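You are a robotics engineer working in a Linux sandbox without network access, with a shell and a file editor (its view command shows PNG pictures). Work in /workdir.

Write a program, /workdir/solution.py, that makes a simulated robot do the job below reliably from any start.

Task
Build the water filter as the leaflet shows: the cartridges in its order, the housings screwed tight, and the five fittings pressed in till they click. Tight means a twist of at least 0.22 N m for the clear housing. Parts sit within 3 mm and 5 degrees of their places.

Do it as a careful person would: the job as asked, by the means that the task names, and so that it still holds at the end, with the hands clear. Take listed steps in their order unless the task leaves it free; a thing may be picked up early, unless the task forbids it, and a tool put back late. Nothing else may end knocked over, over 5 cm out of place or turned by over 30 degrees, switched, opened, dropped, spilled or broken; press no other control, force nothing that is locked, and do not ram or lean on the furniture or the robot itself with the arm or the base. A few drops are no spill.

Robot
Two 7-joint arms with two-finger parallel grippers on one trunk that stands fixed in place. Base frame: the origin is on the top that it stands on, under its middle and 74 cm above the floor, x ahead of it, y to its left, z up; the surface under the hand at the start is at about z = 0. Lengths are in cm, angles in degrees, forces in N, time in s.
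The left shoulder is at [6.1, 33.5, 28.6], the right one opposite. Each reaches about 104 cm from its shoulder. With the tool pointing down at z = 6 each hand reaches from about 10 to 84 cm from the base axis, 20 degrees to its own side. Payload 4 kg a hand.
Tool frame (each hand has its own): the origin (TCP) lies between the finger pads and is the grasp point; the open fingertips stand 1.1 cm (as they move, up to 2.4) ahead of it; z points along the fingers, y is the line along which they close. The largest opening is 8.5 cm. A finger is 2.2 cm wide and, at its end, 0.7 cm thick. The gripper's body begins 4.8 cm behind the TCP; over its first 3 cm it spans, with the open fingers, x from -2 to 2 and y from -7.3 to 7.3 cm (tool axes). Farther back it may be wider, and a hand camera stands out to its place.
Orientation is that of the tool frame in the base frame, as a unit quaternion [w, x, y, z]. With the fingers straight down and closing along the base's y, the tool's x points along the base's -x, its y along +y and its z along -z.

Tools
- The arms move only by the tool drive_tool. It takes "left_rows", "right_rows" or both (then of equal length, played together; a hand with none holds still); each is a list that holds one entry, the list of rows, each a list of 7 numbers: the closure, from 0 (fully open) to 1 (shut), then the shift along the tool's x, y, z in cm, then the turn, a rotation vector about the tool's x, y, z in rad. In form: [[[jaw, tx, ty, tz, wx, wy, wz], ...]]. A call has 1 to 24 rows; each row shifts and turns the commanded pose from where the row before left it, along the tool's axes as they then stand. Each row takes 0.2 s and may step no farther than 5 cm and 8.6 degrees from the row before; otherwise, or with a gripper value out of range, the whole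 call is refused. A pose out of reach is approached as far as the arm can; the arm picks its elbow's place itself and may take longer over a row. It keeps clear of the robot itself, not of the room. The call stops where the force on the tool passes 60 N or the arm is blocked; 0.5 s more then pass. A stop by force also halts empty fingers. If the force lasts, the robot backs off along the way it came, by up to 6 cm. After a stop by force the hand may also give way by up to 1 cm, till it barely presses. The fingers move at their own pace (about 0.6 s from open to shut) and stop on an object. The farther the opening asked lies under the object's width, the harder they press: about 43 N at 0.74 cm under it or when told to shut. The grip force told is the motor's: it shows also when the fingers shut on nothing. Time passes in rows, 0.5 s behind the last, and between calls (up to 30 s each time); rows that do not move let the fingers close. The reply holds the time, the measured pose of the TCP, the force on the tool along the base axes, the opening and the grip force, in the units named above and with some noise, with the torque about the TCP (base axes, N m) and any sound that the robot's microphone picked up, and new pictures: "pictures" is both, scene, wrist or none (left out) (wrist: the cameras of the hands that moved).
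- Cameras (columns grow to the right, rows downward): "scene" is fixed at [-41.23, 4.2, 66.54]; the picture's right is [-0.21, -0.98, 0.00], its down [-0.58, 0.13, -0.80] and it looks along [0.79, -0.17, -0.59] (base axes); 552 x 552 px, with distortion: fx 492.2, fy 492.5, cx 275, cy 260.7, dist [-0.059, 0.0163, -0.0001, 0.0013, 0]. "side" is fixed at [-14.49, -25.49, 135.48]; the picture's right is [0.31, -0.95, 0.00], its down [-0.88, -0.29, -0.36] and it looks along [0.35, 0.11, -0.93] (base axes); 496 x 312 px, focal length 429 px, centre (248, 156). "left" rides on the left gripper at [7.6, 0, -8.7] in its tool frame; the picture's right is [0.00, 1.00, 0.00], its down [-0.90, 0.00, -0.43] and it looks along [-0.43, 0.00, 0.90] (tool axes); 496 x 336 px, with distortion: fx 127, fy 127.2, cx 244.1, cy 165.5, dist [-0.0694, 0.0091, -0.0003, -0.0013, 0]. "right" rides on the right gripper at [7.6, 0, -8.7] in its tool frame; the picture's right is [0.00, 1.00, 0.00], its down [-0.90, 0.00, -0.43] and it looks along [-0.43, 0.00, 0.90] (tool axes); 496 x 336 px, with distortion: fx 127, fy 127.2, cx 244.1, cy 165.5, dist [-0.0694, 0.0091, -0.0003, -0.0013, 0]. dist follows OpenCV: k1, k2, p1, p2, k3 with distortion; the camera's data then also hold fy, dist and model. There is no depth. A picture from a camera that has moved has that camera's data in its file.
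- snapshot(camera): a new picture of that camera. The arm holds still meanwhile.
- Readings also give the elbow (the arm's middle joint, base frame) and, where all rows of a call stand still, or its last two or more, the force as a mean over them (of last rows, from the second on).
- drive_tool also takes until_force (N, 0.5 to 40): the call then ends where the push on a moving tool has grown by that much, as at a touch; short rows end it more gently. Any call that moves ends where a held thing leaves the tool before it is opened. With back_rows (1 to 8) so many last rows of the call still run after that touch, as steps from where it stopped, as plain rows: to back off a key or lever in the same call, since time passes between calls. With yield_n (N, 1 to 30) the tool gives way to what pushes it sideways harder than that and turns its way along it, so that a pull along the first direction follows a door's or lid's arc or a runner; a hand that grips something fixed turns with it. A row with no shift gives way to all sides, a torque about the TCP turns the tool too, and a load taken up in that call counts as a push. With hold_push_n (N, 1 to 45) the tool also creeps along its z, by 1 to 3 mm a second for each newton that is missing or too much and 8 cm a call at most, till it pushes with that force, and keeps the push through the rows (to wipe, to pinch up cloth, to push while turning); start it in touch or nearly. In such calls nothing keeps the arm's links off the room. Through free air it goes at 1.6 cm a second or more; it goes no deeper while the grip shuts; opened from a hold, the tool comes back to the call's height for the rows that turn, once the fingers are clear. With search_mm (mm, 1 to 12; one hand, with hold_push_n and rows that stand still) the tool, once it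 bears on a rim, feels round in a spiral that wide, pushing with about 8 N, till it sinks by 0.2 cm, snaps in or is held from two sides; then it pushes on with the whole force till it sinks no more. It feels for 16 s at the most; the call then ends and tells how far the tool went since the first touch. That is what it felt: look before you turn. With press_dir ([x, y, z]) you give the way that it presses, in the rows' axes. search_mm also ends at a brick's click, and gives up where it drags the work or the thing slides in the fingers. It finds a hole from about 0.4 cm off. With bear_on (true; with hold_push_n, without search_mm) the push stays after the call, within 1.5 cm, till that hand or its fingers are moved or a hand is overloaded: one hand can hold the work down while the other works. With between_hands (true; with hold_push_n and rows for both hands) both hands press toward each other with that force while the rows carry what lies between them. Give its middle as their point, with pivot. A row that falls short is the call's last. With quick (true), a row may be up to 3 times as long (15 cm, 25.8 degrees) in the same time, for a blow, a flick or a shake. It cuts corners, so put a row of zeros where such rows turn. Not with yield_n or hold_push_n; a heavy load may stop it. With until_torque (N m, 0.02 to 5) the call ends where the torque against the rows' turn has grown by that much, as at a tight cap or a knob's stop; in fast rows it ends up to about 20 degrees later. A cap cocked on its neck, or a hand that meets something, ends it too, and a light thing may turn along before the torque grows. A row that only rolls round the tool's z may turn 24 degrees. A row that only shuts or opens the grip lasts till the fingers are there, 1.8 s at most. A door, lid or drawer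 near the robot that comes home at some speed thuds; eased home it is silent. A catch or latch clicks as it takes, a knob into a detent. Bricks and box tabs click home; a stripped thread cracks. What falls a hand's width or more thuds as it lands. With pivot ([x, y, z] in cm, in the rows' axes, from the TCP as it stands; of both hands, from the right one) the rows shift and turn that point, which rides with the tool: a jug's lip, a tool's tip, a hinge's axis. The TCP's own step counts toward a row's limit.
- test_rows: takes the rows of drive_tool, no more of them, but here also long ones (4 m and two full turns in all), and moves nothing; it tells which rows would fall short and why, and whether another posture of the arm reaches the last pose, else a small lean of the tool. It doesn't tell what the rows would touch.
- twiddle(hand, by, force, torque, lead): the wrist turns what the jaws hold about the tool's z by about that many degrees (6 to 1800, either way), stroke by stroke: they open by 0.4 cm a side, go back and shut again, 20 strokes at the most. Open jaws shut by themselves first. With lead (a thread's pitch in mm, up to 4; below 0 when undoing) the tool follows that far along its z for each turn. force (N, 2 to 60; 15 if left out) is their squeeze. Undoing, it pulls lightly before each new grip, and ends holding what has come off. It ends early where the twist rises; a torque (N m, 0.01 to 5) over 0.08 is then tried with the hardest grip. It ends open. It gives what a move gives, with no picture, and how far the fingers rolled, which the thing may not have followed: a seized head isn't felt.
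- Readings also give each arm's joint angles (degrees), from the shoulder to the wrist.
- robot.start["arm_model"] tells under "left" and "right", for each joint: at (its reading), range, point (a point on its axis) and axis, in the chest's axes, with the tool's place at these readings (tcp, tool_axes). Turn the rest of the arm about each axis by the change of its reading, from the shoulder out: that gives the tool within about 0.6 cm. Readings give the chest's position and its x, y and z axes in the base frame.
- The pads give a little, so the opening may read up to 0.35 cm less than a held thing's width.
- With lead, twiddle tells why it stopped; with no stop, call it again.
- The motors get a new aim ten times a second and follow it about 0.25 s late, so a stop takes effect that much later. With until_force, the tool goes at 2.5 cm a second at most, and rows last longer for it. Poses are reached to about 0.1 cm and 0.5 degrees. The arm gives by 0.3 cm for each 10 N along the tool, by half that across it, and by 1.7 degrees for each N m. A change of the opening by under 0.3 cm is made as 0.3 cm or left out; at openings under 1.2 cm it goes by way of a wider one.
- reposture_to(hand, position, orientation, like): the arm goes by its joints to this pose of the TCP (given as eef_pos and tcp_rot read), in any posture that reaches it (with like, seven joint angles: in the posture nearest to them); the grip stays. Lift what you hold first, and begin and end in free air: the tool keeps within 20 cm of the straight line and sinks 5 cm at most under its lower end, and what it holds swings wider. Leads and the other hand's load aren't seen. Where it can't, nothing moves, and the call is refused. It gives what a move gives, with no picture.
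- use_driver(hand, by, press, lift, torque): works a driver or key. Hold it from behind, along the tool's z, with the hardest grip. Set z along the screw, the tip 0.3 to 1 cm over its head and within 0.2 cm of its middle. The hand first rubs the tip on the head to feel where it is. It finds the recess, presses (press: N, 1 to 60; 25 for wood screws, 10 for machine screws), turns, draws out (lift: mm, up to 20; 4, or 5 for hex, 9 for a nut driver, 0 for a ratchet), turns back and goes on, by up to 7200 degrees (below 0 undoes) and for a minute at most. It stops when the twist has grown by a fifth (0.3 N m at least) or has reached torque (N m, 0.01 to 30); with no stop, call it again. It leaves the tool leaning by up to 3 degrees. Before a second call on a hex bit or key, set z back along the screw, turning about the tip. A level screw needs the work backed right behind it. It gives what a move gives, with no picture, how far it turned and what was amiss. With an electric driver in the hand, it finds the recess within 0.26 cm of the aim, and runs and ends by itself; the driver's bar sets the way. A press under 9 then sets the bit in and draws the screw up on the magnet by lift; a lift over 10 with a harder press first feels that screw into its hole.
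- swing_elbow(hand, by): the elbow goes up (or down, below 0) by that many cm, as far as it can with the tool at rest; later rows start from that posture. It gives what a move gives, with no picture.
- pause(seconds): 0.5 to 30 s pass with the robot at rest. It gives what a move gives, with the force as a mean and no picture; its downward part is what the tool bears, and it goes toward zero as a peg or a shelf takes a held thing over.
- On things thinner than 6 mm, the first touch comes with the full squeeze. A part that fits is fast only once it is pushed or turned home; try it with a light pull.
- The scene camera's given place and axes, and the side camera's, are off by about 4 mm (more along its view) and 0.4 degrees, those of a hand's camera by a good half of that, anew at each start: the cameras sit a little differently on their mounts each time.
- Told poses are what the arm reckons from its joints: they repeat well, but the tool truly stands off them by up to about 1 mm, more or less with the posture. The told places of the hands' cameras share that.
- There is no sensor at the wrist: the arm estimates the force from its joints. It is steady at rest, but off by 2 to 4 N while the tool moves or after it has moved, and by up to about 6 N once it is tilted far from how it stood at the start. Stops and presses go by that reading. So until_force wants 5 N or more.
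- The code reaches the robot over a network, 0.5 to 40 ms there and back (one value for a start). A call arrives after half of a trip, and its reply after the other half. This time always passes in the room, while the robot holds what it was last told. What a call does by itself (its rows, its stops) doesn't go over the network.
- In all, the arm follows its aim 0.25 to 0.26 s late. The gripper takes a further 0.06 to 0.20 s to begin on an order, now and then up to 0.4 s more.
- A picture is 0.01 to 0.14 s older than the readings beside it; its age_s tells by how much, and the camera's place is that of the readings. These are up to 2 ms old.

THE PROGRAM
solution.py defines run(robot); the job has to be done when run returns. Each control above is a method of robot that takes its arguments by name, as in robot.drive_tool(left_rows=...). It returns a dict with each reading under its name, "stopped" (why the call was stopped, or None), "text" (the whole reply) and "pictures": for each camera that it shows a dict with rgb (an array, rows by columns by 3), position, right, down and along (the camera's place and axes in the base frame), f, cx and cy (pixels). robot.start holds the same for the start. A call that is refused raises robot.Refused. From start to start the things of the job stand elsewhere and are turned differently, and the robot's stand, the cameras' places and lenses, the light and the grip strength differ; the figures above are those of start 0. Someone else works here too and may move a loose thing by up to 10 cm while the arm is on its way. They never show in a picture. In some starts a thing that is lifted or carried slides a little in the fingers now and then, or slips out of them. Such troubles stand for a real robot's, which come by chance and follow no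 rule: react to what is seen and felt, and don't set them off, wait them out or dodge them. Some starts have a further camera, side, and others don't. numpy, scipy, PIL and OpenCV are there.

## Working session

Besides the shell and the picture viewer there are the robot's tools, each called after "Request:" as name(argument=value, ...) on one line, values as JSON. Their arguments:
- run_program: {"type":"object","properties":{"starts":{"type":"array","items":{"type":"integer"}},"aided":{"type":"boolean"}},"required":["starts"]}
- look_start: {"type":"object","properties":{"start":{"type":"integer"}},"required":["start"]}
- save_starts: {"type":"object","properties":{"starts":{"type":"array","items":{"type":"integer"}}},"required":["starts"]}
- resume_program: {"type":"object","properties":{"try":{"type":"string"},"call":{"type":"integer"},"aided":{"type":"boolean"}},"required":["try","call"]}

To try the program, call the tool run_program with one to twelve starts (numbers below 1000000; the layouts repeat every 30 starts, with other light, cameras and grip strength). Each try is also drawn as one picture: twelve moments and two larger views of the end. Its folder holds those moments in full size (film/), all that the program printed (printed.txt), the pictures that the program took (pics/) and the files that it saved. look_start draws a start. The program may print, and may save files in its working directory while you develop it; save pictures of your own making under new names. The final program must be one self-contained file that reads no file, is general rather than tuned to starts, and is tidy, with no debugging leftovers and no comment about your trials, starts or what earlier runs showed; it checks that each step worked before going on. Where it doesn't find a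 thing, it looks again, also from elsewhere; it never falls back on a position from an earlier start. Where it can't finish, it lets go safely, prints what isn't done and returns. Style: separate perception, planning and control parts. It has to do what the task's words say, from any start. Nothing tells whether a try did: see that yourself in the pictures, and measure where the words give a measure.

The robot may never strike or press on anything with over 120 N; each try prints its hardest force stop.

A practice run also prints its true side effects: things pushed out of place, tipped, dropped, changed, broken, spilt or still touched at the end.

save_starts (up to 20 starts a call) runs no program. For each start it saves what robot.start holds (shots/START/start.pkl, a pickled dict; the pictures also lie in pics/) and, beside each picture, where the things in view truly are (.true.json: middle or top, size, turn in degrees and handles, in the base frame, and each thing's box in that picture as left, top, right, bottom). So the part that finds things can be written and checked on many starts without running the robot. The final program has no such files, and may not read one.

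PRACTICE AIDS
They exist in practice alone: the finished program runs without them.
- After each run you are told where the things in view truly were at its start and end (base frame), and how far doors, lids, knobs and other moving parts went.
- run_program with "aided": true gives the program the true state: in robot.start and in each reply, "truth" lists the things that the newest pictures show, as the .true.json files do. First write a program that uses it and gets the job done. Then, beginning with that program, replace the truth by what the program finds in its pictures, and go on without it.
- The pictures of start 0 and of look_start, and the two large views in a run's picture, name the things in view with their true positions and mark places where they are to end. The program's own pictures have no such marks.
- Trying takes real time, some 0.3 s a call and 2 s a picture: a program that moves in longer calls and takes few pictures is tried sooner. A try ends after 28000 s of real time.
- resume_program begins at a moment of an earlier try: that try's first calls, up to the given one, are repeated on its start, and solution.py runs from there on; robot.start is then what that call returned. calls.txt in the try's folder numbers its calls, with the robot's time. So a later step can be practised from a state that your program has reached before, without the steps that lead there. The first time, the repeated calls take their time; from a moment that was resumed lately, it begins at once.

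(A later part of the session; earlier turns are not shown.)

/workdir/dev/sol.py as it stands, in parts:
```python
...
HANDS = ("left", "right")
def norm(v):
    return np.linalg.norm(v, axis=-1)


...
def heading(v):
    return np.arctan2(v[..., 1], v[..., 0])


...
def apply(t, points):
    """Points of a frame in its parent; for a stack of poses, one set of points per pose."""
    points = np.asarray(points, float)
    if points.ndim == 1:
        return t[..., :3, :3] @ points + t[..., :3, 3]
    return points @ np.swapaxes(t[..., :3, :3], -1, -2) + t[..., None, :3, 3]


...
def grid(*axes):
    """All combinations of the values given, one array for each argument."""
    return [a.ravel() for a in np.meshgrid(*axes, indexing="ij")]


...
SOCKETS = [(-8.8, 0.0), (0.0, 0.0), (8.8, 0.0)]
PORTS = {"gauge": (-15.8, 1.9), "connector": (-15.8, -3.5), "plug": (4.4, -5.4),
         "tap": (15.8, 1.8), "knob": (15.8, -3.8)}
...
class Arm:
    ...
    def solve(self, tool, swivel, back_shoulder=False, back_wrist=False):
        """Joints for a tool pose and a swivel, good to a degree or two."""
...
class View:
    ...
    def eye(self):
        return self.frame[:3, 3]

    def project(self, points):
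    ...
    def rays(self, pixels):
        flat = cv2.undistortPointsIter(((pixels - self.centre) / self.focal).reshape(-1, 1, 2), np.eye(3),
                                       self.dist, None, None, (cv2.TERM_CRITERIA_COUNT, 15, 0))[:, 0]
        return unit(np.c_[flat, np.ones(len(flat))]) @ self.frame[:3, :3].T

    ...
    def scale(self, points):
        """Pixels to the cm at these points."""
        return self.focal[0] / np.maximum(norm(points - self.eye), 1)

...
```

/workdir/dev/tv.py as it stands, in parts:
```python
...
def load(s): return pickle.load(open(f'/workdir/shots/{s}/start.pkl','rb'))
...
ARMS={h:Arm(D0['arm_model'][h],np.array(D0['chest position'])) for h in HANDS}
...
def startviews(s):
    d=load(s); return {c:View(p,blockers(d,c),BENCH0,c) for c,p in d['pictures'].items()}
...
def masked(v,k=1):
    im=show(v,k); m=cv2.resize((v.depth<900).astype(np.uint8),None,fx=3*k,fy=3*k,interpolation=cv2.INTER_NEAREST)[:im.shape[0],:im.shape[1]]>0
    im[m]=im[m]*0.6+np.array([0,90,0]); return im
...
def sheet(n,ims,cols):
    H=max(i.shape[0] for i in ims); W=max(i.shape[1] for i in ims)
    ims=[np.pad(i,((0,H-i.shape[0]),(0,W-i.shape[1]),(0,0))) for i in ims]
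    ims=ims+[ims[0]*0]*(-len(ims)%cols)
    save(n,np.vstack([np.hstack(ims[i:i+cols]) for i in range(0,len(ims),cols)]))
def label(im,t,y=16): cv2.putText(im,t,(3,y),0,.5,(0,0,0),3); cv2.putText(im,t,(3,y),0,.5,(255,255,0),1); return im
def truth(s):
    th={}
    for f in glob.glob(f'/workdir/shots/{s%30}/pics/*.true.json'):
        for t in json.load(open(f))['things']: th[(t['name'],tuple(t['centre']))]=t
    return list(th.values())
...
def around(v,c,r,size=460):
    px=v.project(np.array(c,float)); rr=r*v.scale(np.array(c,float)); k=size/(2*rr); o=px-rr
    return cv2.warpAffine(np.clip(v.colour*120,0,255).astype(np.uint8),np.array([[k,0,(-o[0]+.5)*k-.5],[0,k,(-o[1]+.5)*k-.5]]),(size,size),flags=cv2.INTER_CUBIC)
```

View /workdir/v/ortho.png

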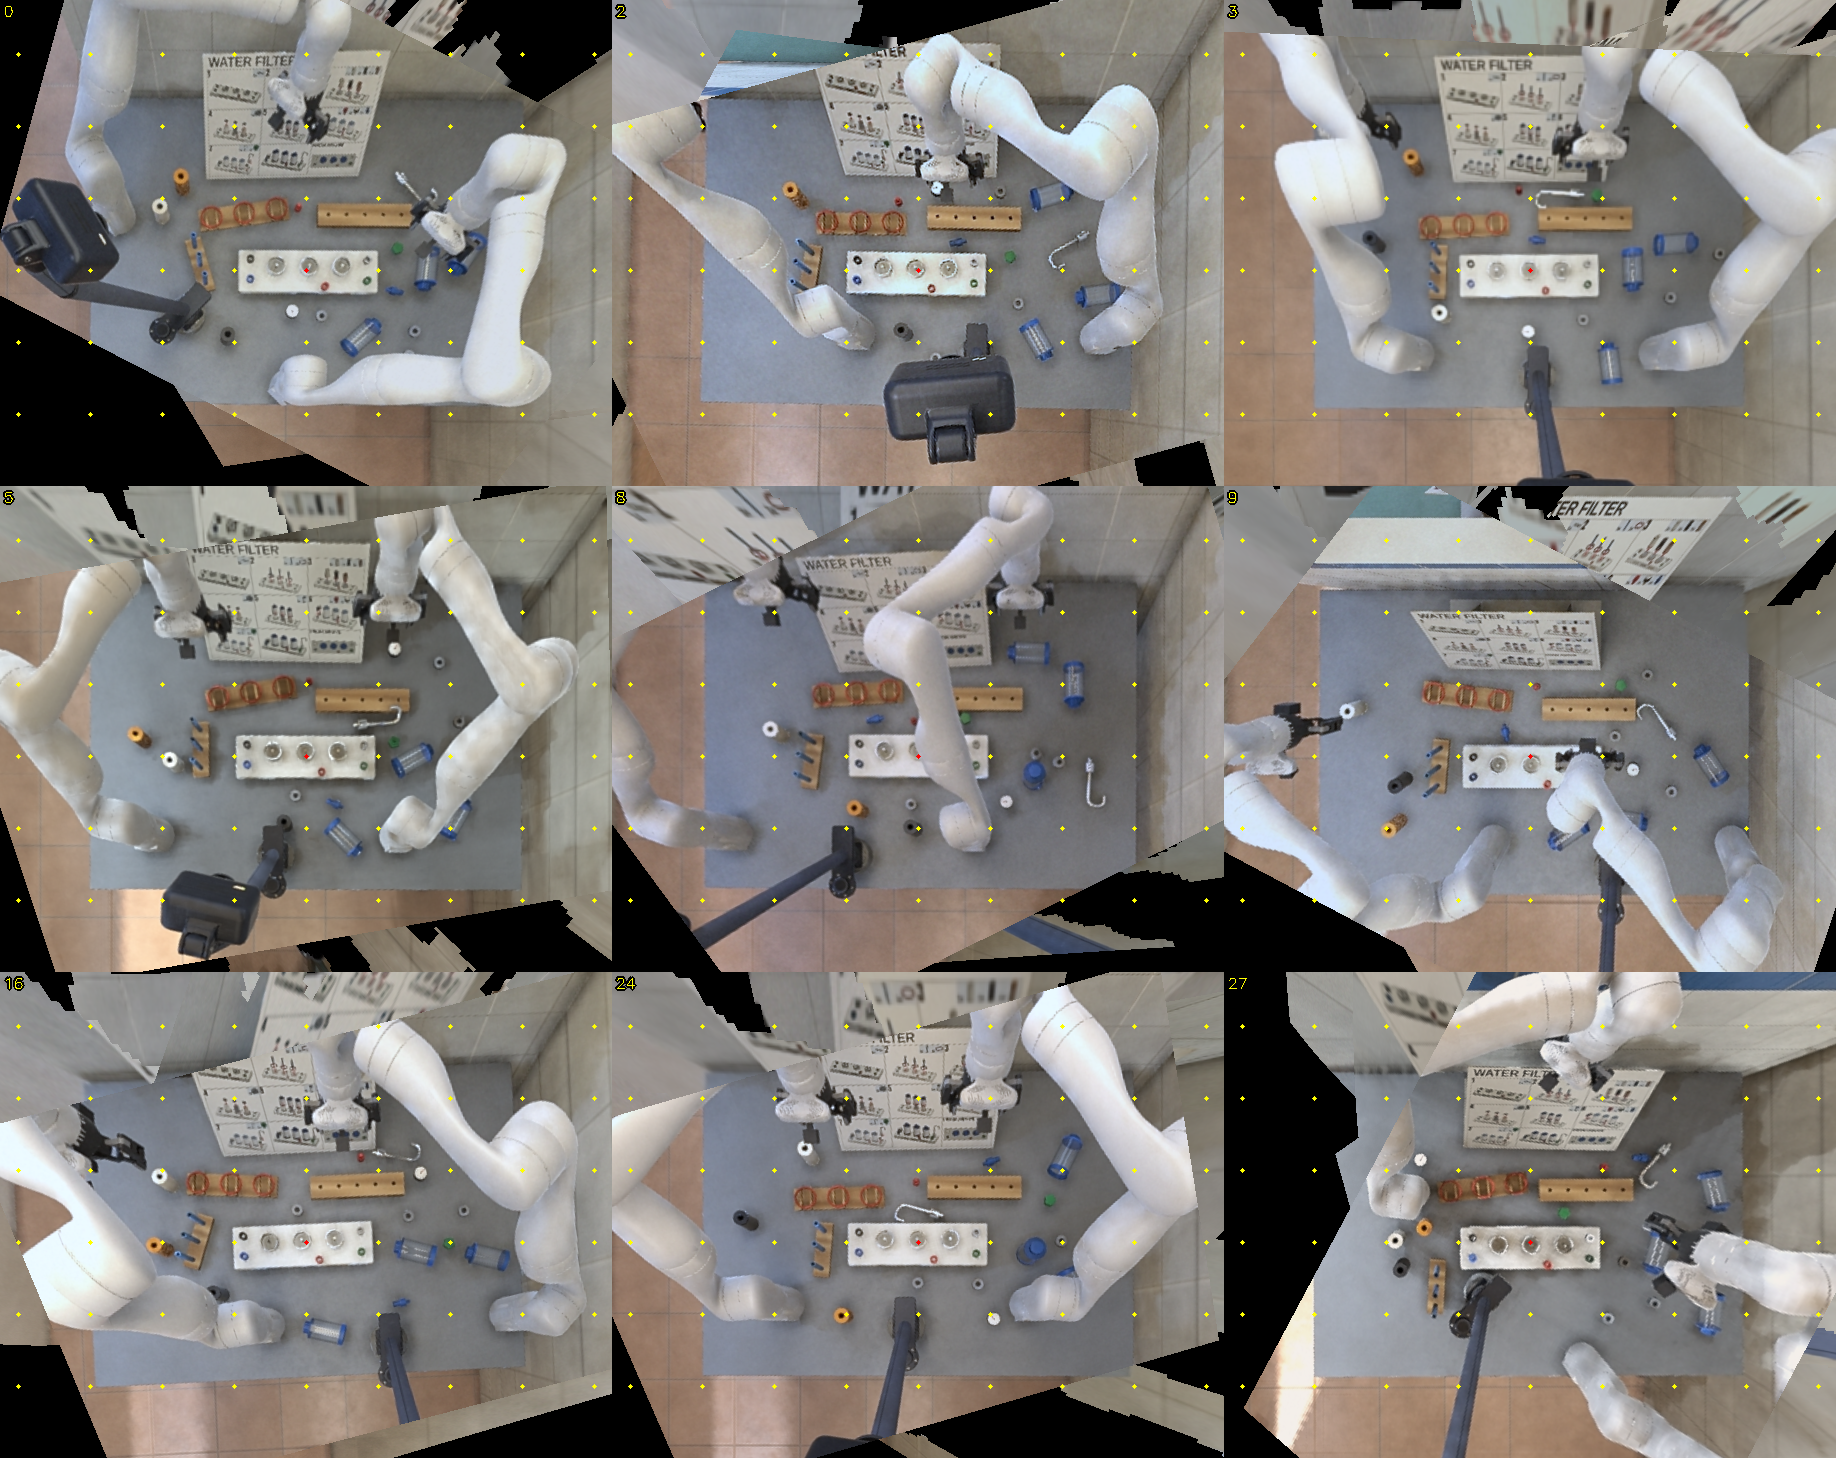

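View /workdir/v/leaf.png

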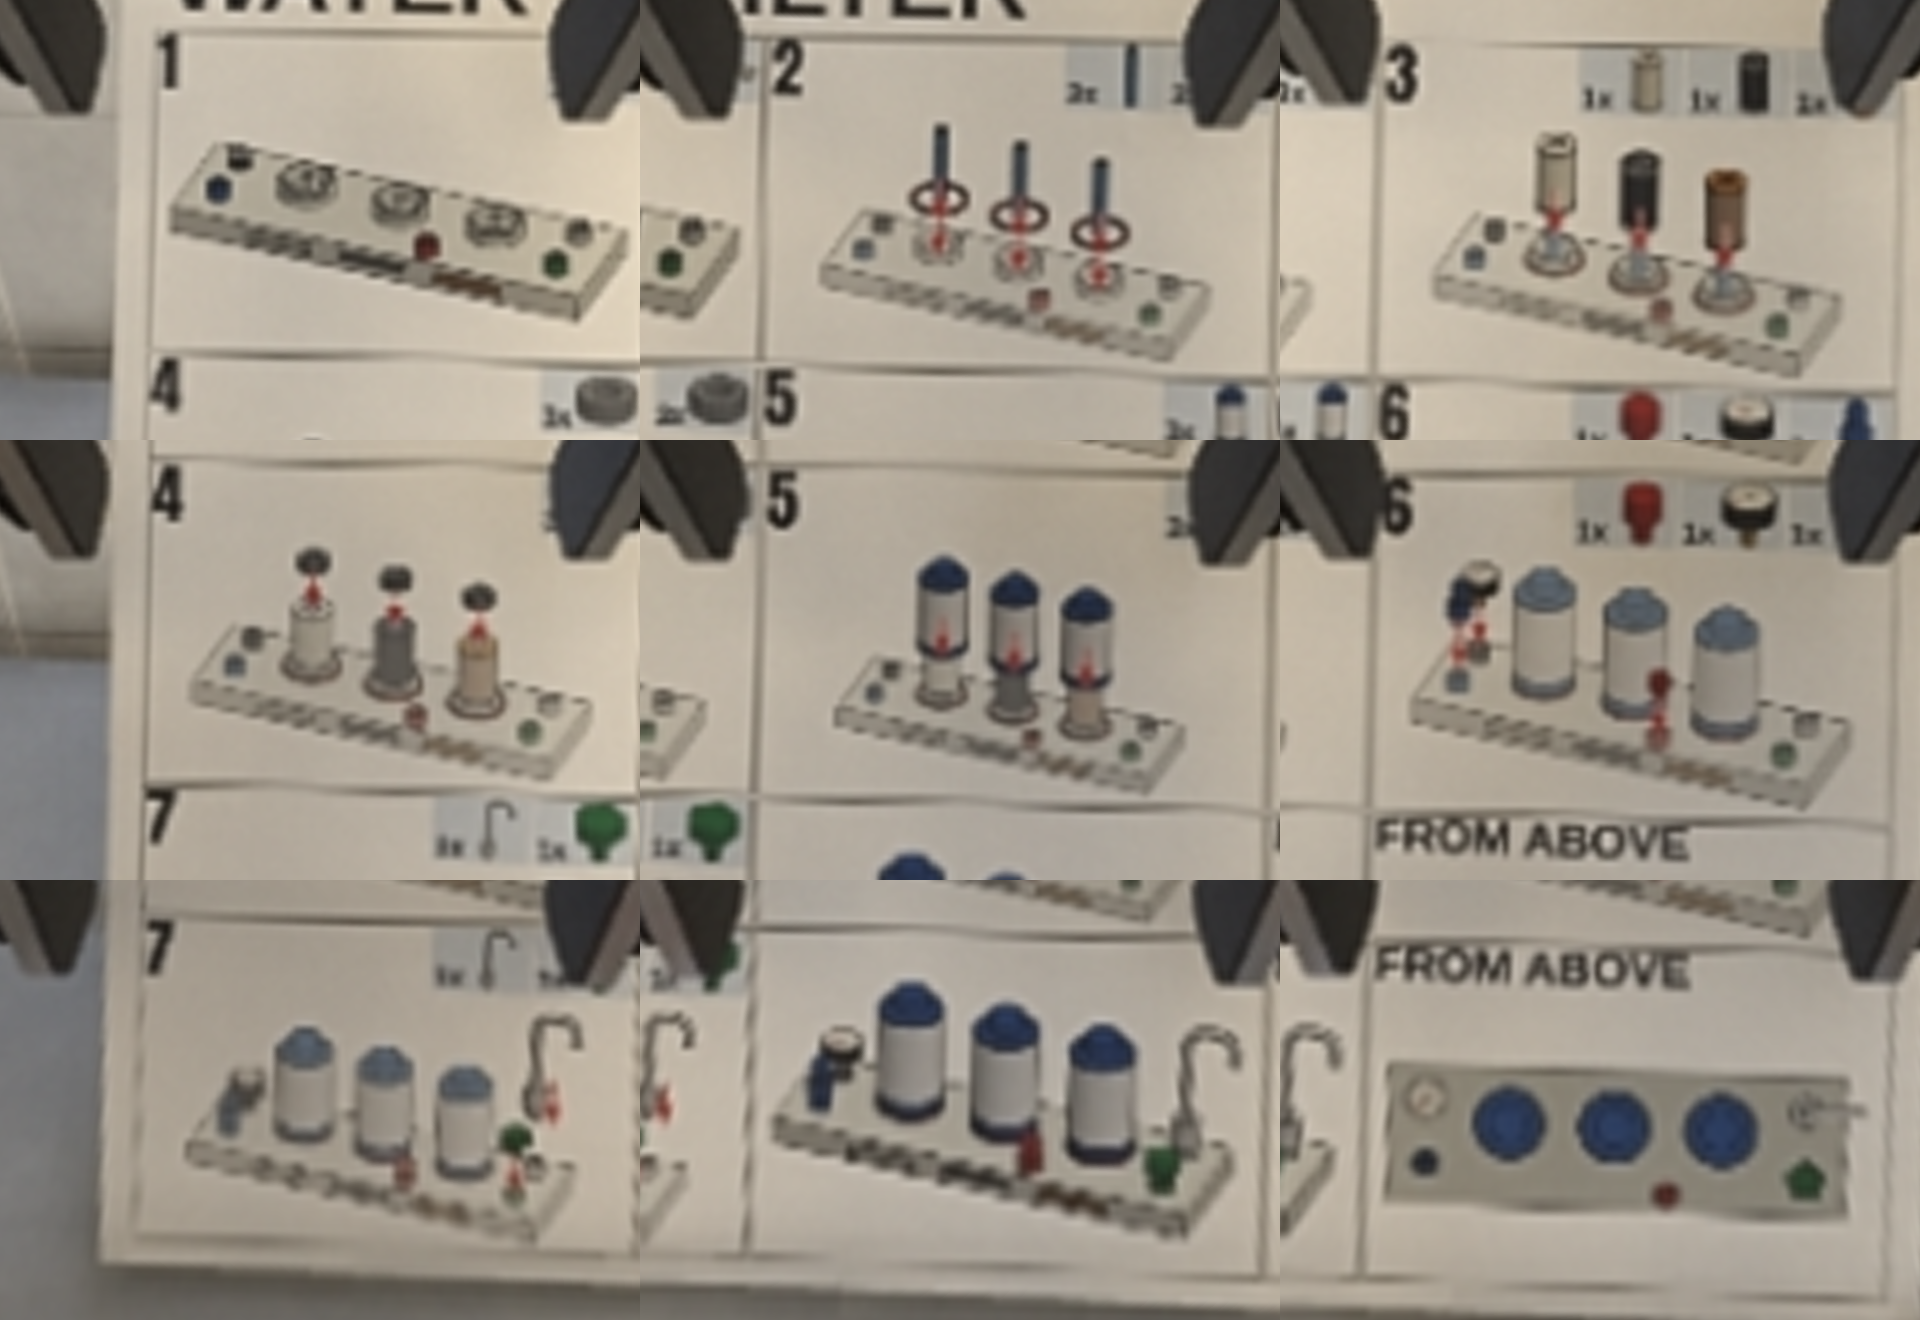

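View /workdir/v/parts.png

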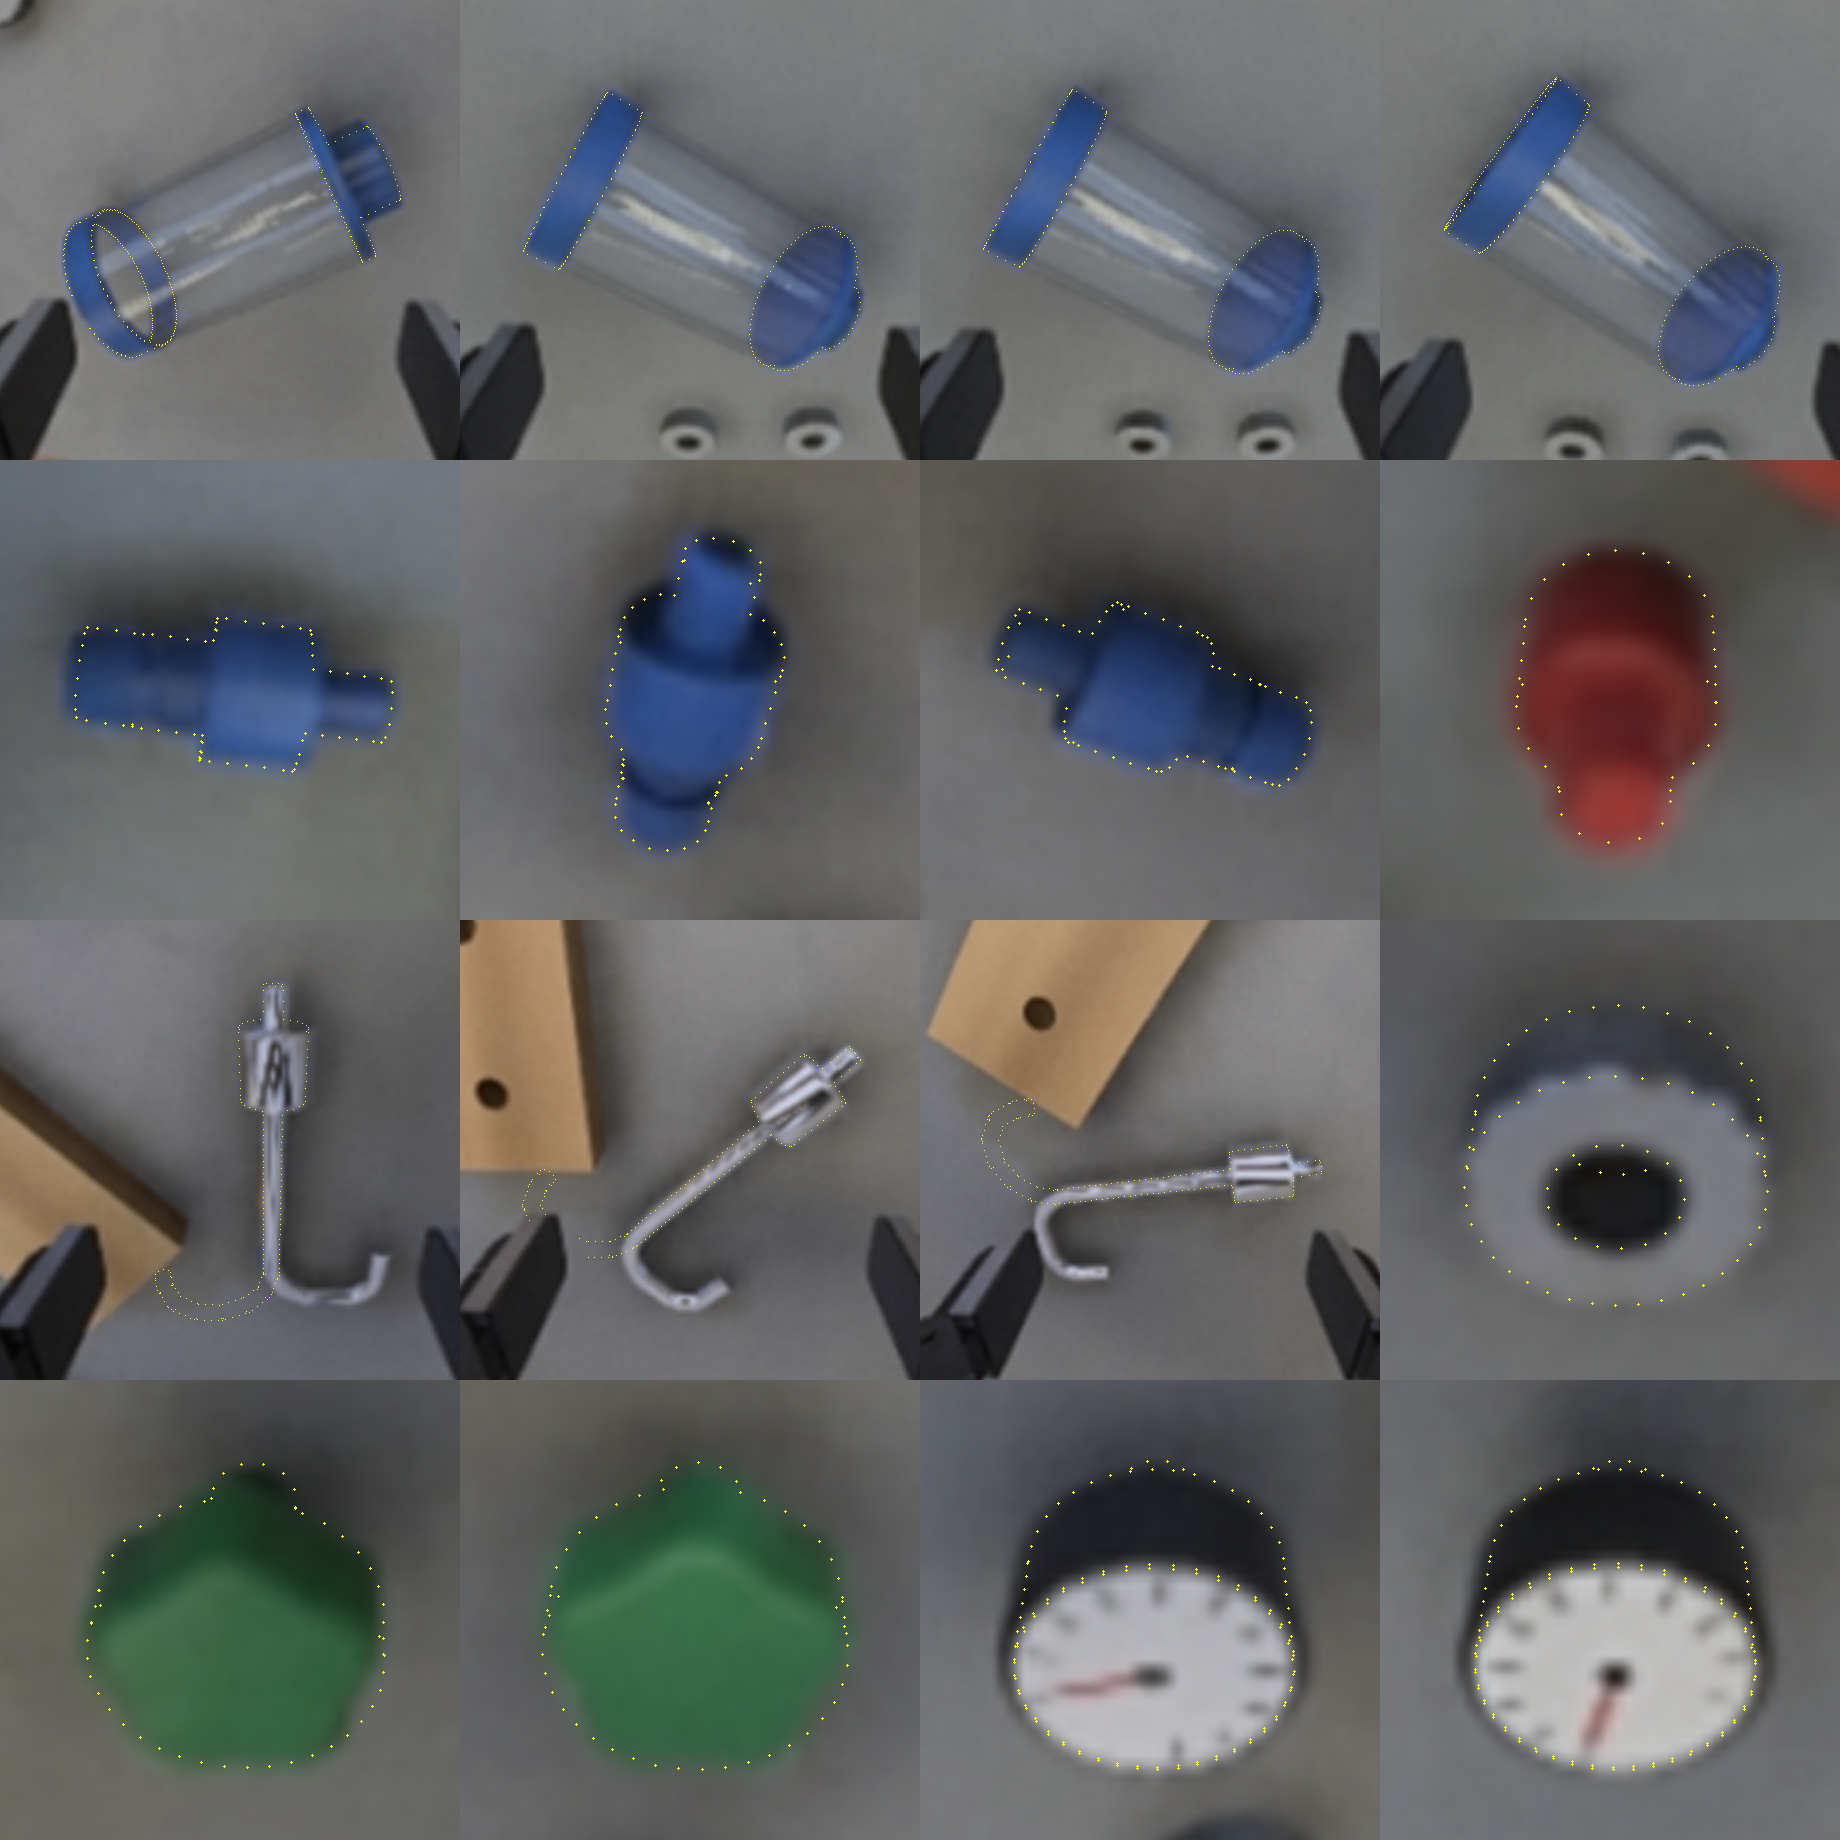

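```bash
cd /workdir/dev; cat > t1.py <<'E'
from tv import *
M=pickle.load(open('manif.pkl','rb'))
print(type(M), type(M[0]))
for s in range(30):
    m=M[s] if not isinstance(M[s],tuple) else M[s][0]
    line=f'{s:2d} ({m[0,3]:5.1f},{m[1,3]:5.1f},{np.degrees(heading(m[:3,0])):4.0f}) '
    for n,p,z in [(f's{i}',p,6) for i,p in enumerate(SOCKETS)]+[(k[:4],p,7) for k,p in PORTS.items()]:
        w=apply(m,np.r_[p,z+31])
        line+=f'{n} '+'/'.join('%2.0f'%norm(w-ARMS[h].shoulder) for h in HANDS)+'  '
    bad=[]
    for t in truth(s):
        c=np.array(t['centre']); w=np.r_[c[:2],t['foot_top_z'][1]+31]
        d=[norm(w-ARMS[h].shoulder) for h in HANDS]
        if not any(25.5<x<72 for x in d) or norm(c[:2])<11: bad.append(f"{t['name'].split()[-1][:4]}({c[0]:.0f},{c[1]:.0f})")
    print(line,' '.join(bad))
E
python3 t1.py
```

```text
<class 'dict'> <class 'numpy.ndarray'>
 0 ( 32.6,-13.6, -45) s0 46/34  s1 55/34  s2 63/37  gaug 40/38  conn 42/33  plug 61/31  tap 70/42  knob 71/37   tube(10,3)
 1 ( 33.3,-13.8, -45) s0 47/34  s1 55/35  s2 64/37  gaug 40/38  conn 42/33  plug 61/31  tap 70/42  knob 71/37   tube(10,-2)
 2 ( 23.3, 16.8, -89) s0 21/62  s1 26/54  s2 32/46  gaug 21/69  conn 16/68  plug 26/48  tap 39/41  knob 37/38   tube(17,47) cart(10,42) tube(22,47)
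 3 ( 28.4,  2.0, -90) s0 33/50  s1 40/43  s2 47/36  gaug 30/58  conn 26/56  plug 41/37  tap 54/33  knob 52/29   coll(21,-37)
 4 ( 28.6, 12.2, -89) s0 27/60  s1 32/52  s2 39/44  gaug 27/67  conn 22/65  plug 32/46  tap 45/40  knob 43/37   tube(16,40) tube(21,38) tube(26,36) cart(10,48) gaug(10,-2)
 5 ( 28.3, -7.5, -90) s0 40/42  s1 47/35  s2 55/29  gaug 36/49  conn 33/47  plug 49/29  tap 62/28  knob 61/23   cart(9,-2) hous(27,-38) hous(11,-49)
 6 ( 32.8,-14.1, -45) s0 47/34  s1 55/34  s2 64/37  gaug 40/37  conn 42/32  plug 61/30  tap 70/41  knob 72/37   
 7 ( 27.9, 21.8, -90) s0 24/68  s1 26/60  s2 31/52  gaug 26/76  conn 21/74  plug 25/54  tap 38/47  knob 34/45   tube(15,48) tube(20,48)
 8 ( 28.5,-17.4, -90) s0 48/35  s1 56/29  s2 64/25  gaug 44/41  conn 41/38  plug 59/23  tap 72/26  knob 70/21   gaug(15,-42)
 9 ( 28.7, 22.3, -90) s0 24/69  s1 27/61  s2 31/53  gaug 27/76  conn 22/75  plug 25/55  tap 38/48  knob 34/45   tube(22,48)
10 ( 28.3,  1.9, -90) s0 33/50  s1 40/43  s2 47/36  gaug 30/57  conn 26/55  plug 41/37  tap 54/33  knob 52/29   hous(9,-46)
11 ( 28.1, 12.0, -90) s0 27/59  s1 32/51  s2 38/44  gaug 26/66  conn 22/65  plug 32/45  tap 45/39  knob 43/36   tube(23,37) cart(14,46) coll(7,-8)
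12 ( 28.1, 11.8, -90) s0 27/59  s1 32/51  s2 39/44  gaug 26/66  conn 22/65  plug 32/45  tap 46/39  knob 43/36   tube(26,36)
13 ( 33.1,-13.9, -45) s0 47/34  s1 55/35  s2 64/37  gaug 40/38  conn 42/33  plug 61/31  tap 70/42  knob 72/37   cart(-5,7)
14 ( 28.2, 12.1, -90) s0 27/59  s1 32/51  s2 38/44  gaug 26/67  conn 22/65  plug 32/45  tap 45/39  knob 43/36   tube(22,39) tube(27,39)
15 ( 23.3, 12.0, -90) s0 23/58  s1 29/49  s2 36/41  gaug 22/65  conn 18/64  plug 30/44  tap 43/37  knob 41/34   tube(18,39) tube(23,38) tube(28,38)
16 ( 28.7, 21.9, -93) s0 25/69  s1 27/60  s2 31/52  gaug 27/76  conn 22/75  plug 25/55  tap 38/47  knob 34/45   cart(15,45)
17 ( 28.4,-17.6, -90) s0 49/34  s1 57/29  s2 65/25  gaug 44/41  conn 41/38  plug 59/23  tap 72/26  knob 70/21   coll(15,-44) hous(4,-45)
18 ( 28.4, 22.1, -90) s0 24/69  s1 27/61  s2 31/53  gaug 26/76  conn 22/75  plug 25/55  tap 38/48  knob 34/45   tube(23,46) cart(4,45)
19 ( 28.2,  2.6, -90) s0 32/51  s1 39/43  s2 46/36  gaug 30/58  conn 26/56  plug 40/37  tap 53/33  knob 51/29   cart(18,44) hous(23,-43)
20 ( 28.2, 12.1, -90) s0 27/59  s1 32/51  s2 38/44  gaug 26/67  conn 22/65  plug 32/45  tap 45/39  knob 43/36   tube(23,38) cart(18,48)
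21 ( 28.1,  1.8, -90) s0 33/50  s1 40/43  s2 47/36  gaug 30/57  conn 26/55  plug 41/36  tap 54/32  knob 52/28   
22 ( 28.6,  1.7, -90) s0 33/50  s1 40/43  s2 47/36  gaug 31/57  conn 27/55  plug 41/36  tap 54/33  knob 52/29   coll(26,-44) cart(22,42)
23 ( 27.4,  2.0, -90) s0 32/50  s1 39/42  s2 46/35  gaug 30/57  conn 26/55  plug 40/36  tap 54/32  knob 51/28   hous(21,-44)
24 ( 23.2, -3.2, -90) s0 34/44  s1 41/36  s2 49/29  gaug 30/51  conn 27/49  plug 44/30  tap 57/26  knob 55/22   coll(23,-43) hous(10,-46)
25 ( 28.4,  9.8, -90) s0 28/57  s1 34/50  s2 40/42  gaug 27/65  conn 23/63  plug 34/44  tap 47/38  knob 45/35   tube(25,39)
26 ( 28.0, 12.0, -90) s0 27/59  s1 32/51  s2 38/44  gaug 26/66  conn 22/65  plug 32/45  tap 45/39  knob 43/36   tube(23,39)
27 ( 18.6, -0.0, -45) s0 29/41  s1 37/37  s2 45/34  gaug 23/47  conn 27/43  plug 43/31  tap 51/36  knob 53/30   
28 ( 27.9,  1.6, -90) s0 33/50  s1 40/42  s2 47/35  gaug 30/57  conn 26/55  plug 41/36  tap 54/32  knob 52/28   coll(6,-9)
29 ( 28.3,  1.9, -90) s0 33/50  s1 40/43  s2 47/36  gaug 30/57  conn 26/55  plug 41/37  tap 54/32  knob 52/29   cart(24,39) coll(9,6)
```

```bash
cd /workdir/dev; cat > t3.py <<'E'
from tv import *
ims=[]
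for s,c in [(0,'scene'),(2,'scene'),(9,'scene'),(0,'side'),(2,'side'),(5,'side')]:
    v=startviews(s)[c]; ims.append(label(masked(v),f'{s} {c} {v.eye}'))
sheet('mask',ims,3)
for s in range(0,30,3):
    d=load(s); print(s,d['chest position'],d['pictures']['scene']['position'],d['pictures']['side']['position'],d['left_eef_pos'],d['right_eef_pos'],d['left_tcp_rot'],d['left_joint angles'])
E
python3 t3.py
```

```text
0 [0.0, 0.0, 28.59] [-41.23   4.2   66.54] [-14.49 -25.49 135.48] [45.11, 8.81, 26.06] [44.88, -30.63, 32.18] [0.0, 0.0, 1.0, 0.0] [13.9, 25.4, -26.8, 85.7, 11.7, 71.8, 137.8]
3 [-0.01, -0.01, 28.61] [27.81 82.93 68.29] [ -0.04   4.02 116.16] [50.95, 36.56, 24.91] [45.01, -9.34, 29.78] [0.0, 0.0, 1.0, 0.0] [22.7, 25.1, 40.6, 90.7, -17.0, 70.5, -159.1]
6 [-0.0, 0.03, 28.58] [-25.14  16.51  87.91] [-16.49 -11.37 141.25] [44.9, 9.93, 26.03] [46.44, -28.36, 34.77] [0.001, 0.0, 1.0, 0.0] [9.2, 25.2, -31.9, 87.1, 13.8, 71.5, 137.0]
9 [0.0, 0.02, 28.58] [-21.99 112.23 103.1 ] [ 65.63  -4.98 145.67] [44.94, 64.03, 30.65] [37.41, 3.69, 28.95] [0.0, 0.0, 1.0, -0.001] [-24.7, 27.0, 23.6, 72.8, -10.6, 82.3, -132.6]
12 [-0.01, -0.01, 28.58] [ 70.48 -32.21  94.02] [  7.89  23.34 115.27] [42.66, 33.71, 26.88] [37.32, -4.34, 28.5] [0.001, -0.001, 1.0, 0.0] [-54.3, 28.8, -78.0, 100.7, 29.3, 74.7, 149.5]
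15 [0.01, -0.01, 28.57] [ 94.76   1.7  125.43] [ -6.7    5.77 114.22] [40.37, 44.69, 31.42] [37.43, -3.6, 28.21] [0.0, -0.001, 1.0, 0.001] [36.4, 13.4, 69.1, 98.1, -12.7, 77.3, -145.2]
18 [-0.01, 0.0, 28.58] [91.39 23.34 83.76] [-32.1  111.71  89.15] [47.14, 57.82, 29.96] [37.31, 5.41, 25.0] [0.0, 0.0, 1.0, 0.0] [-9.4, 26.1, 35.2, 77.9, -14.9, 80.6, -135.8]
21 [0.0, -0.01, 28.57] [84.59 86.42 99.14] [ 5.3  85.93 54.12] [40.18, 22.31, 27.9] [43.08, -16.08, 28.44] [-0.001, 0.0, 1.0, 0.0] [-38.6, 30.7, -84.3, 100.6, 31.3, 78.1, 128.0]
24 [0.01, 0.01, 28.57] [39.79 80.27 73.18] [  0.92  -5.48 116.39] [43.18, 15.81, 29.47] [43.31, -15.39, 33.63] [-0.001, 0.0, 1.0, 0.0] [-5.8, 19.8, -42.2, 90.3, 13.6, 75.2, 141.8]
27 [-0.0, 0.0, 28.58] [-44.71  43.03  66.87] [ 15.9   27.52 111.51] [46.73, 27.71, 35.62] [36.36, -9.55, 35.57] [0.0, 0.0, 1.0, 0.0] [-37.7, 29.2, -75.0, 80.4, 28.2, 91.2, 145.4]
```

View /workdir/v/mask.png

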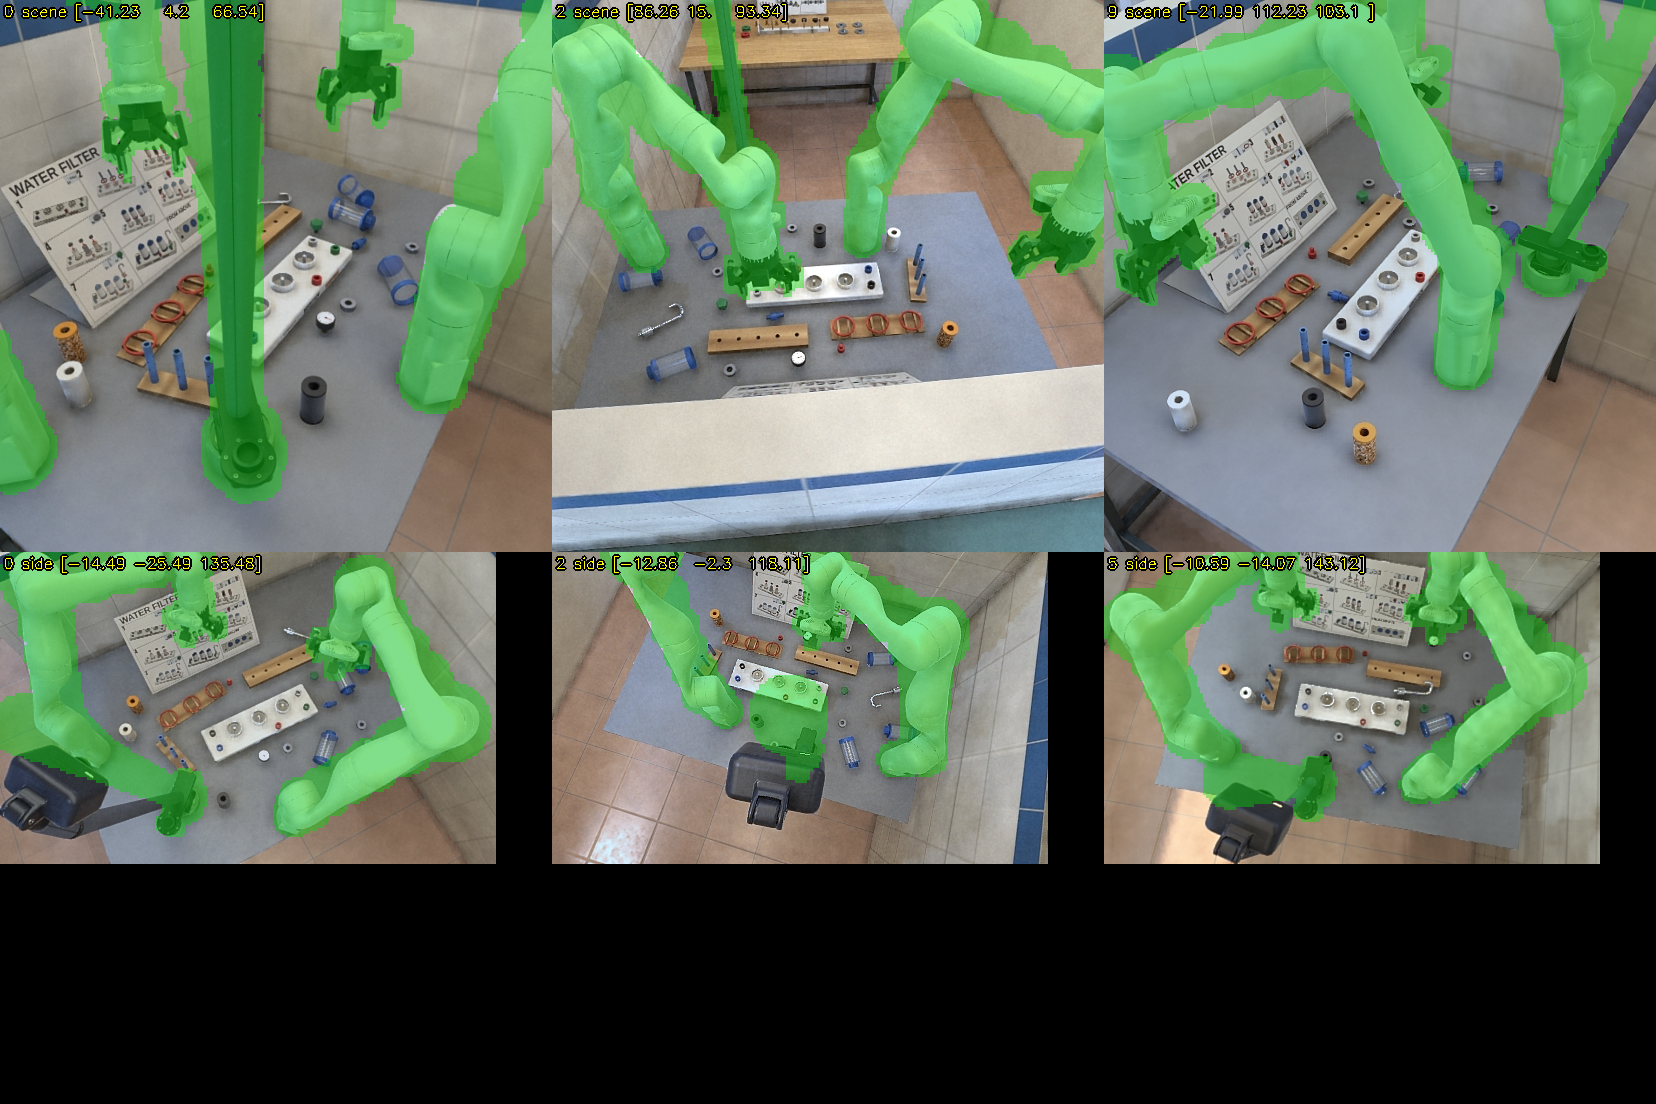

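```bash
cd /workdir/dev; cat > t3.py <<'E'
from tv import *
# choose views that see the mast from the side / above
c=[]
for s in range(30):
    for k,v in startviews(s).items():
        p=np.array([0,0,8.]); px=v.project(p)
        if ((px>25)&(px<v.size-25)).all(): c.append((v.scale(p),s,k,v))
c.sort(key=lambda x:-x[0])
ims=[]
def box(im,v,lo,hi,c0,r,size,col):
    px0=v.project(c0); rr=r*v.scale(c0); k=size/(2*rr); o=px0-rr
    P=np.stack(grid(*zip(lo,hi)),-1)
    for i in range(8):
        for b in (1,2,4):
            if not i&b:
                a,bb=((v.project(P[j])-o+.5)*k for j in (i,i|b)); cv2.line(im,tuple(a.astype(int)),tuple(bb.astype(int)),col,1)
sel=[x for x in c if x[2] in('scene','side')]
sel=[x for x in sel if abs(x[3].eye[1])>50][:7]+[x for x in sel if x[3].eye[2]>105 and abs(x[3].eye[1])<30][:5]
for sc,s,k,v in sel:
    c0=np.array([-1,0,7.]); im=np.ascontiguousarray(around(v,c0,15,400))
    box(im,v,(-10,-2.6,6.5),(7.5,2.6,9.5),c0,15,400,(255,255,0)); box(im,v,(-4.5,-4.5,0),(4.5,4.5,0),c0,15,400,(255,0,0))
    ims.append(label(im,f'{s} {k} {v.eye.round()}'))
sheet('mask',ims,4)
v=startviews(9)['scene']
for px in [(441,245),(480,190),(548,90)]:
    d=v.rays(np.array([px],float))[0]; print(v.eye-d*v.eye[1]/d[1])
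v=startviews(0)['side']; v2=startviews(2)['side']
def tri(a,pa,b,pb):
    A=np.zeros((3,3));B=np.zeros(3)
    for v,p in((a,pa),(b,pb)):
        d=v.rays(np.array([p],float))[0]; m=np.eye(3)-np.outer(d,d); A+=m;B+=m@v.eye
    return np.linalg.solve(A,B)
print(tri(v,(55,238),v2,(223,228)))
E
python3 t3.py
```

```text
[ 2.32 -0.    8.38]
[-2.89  0.   25.08]
[-9.93  0.   48.84]
[-12.77   0.59  81.84]
```

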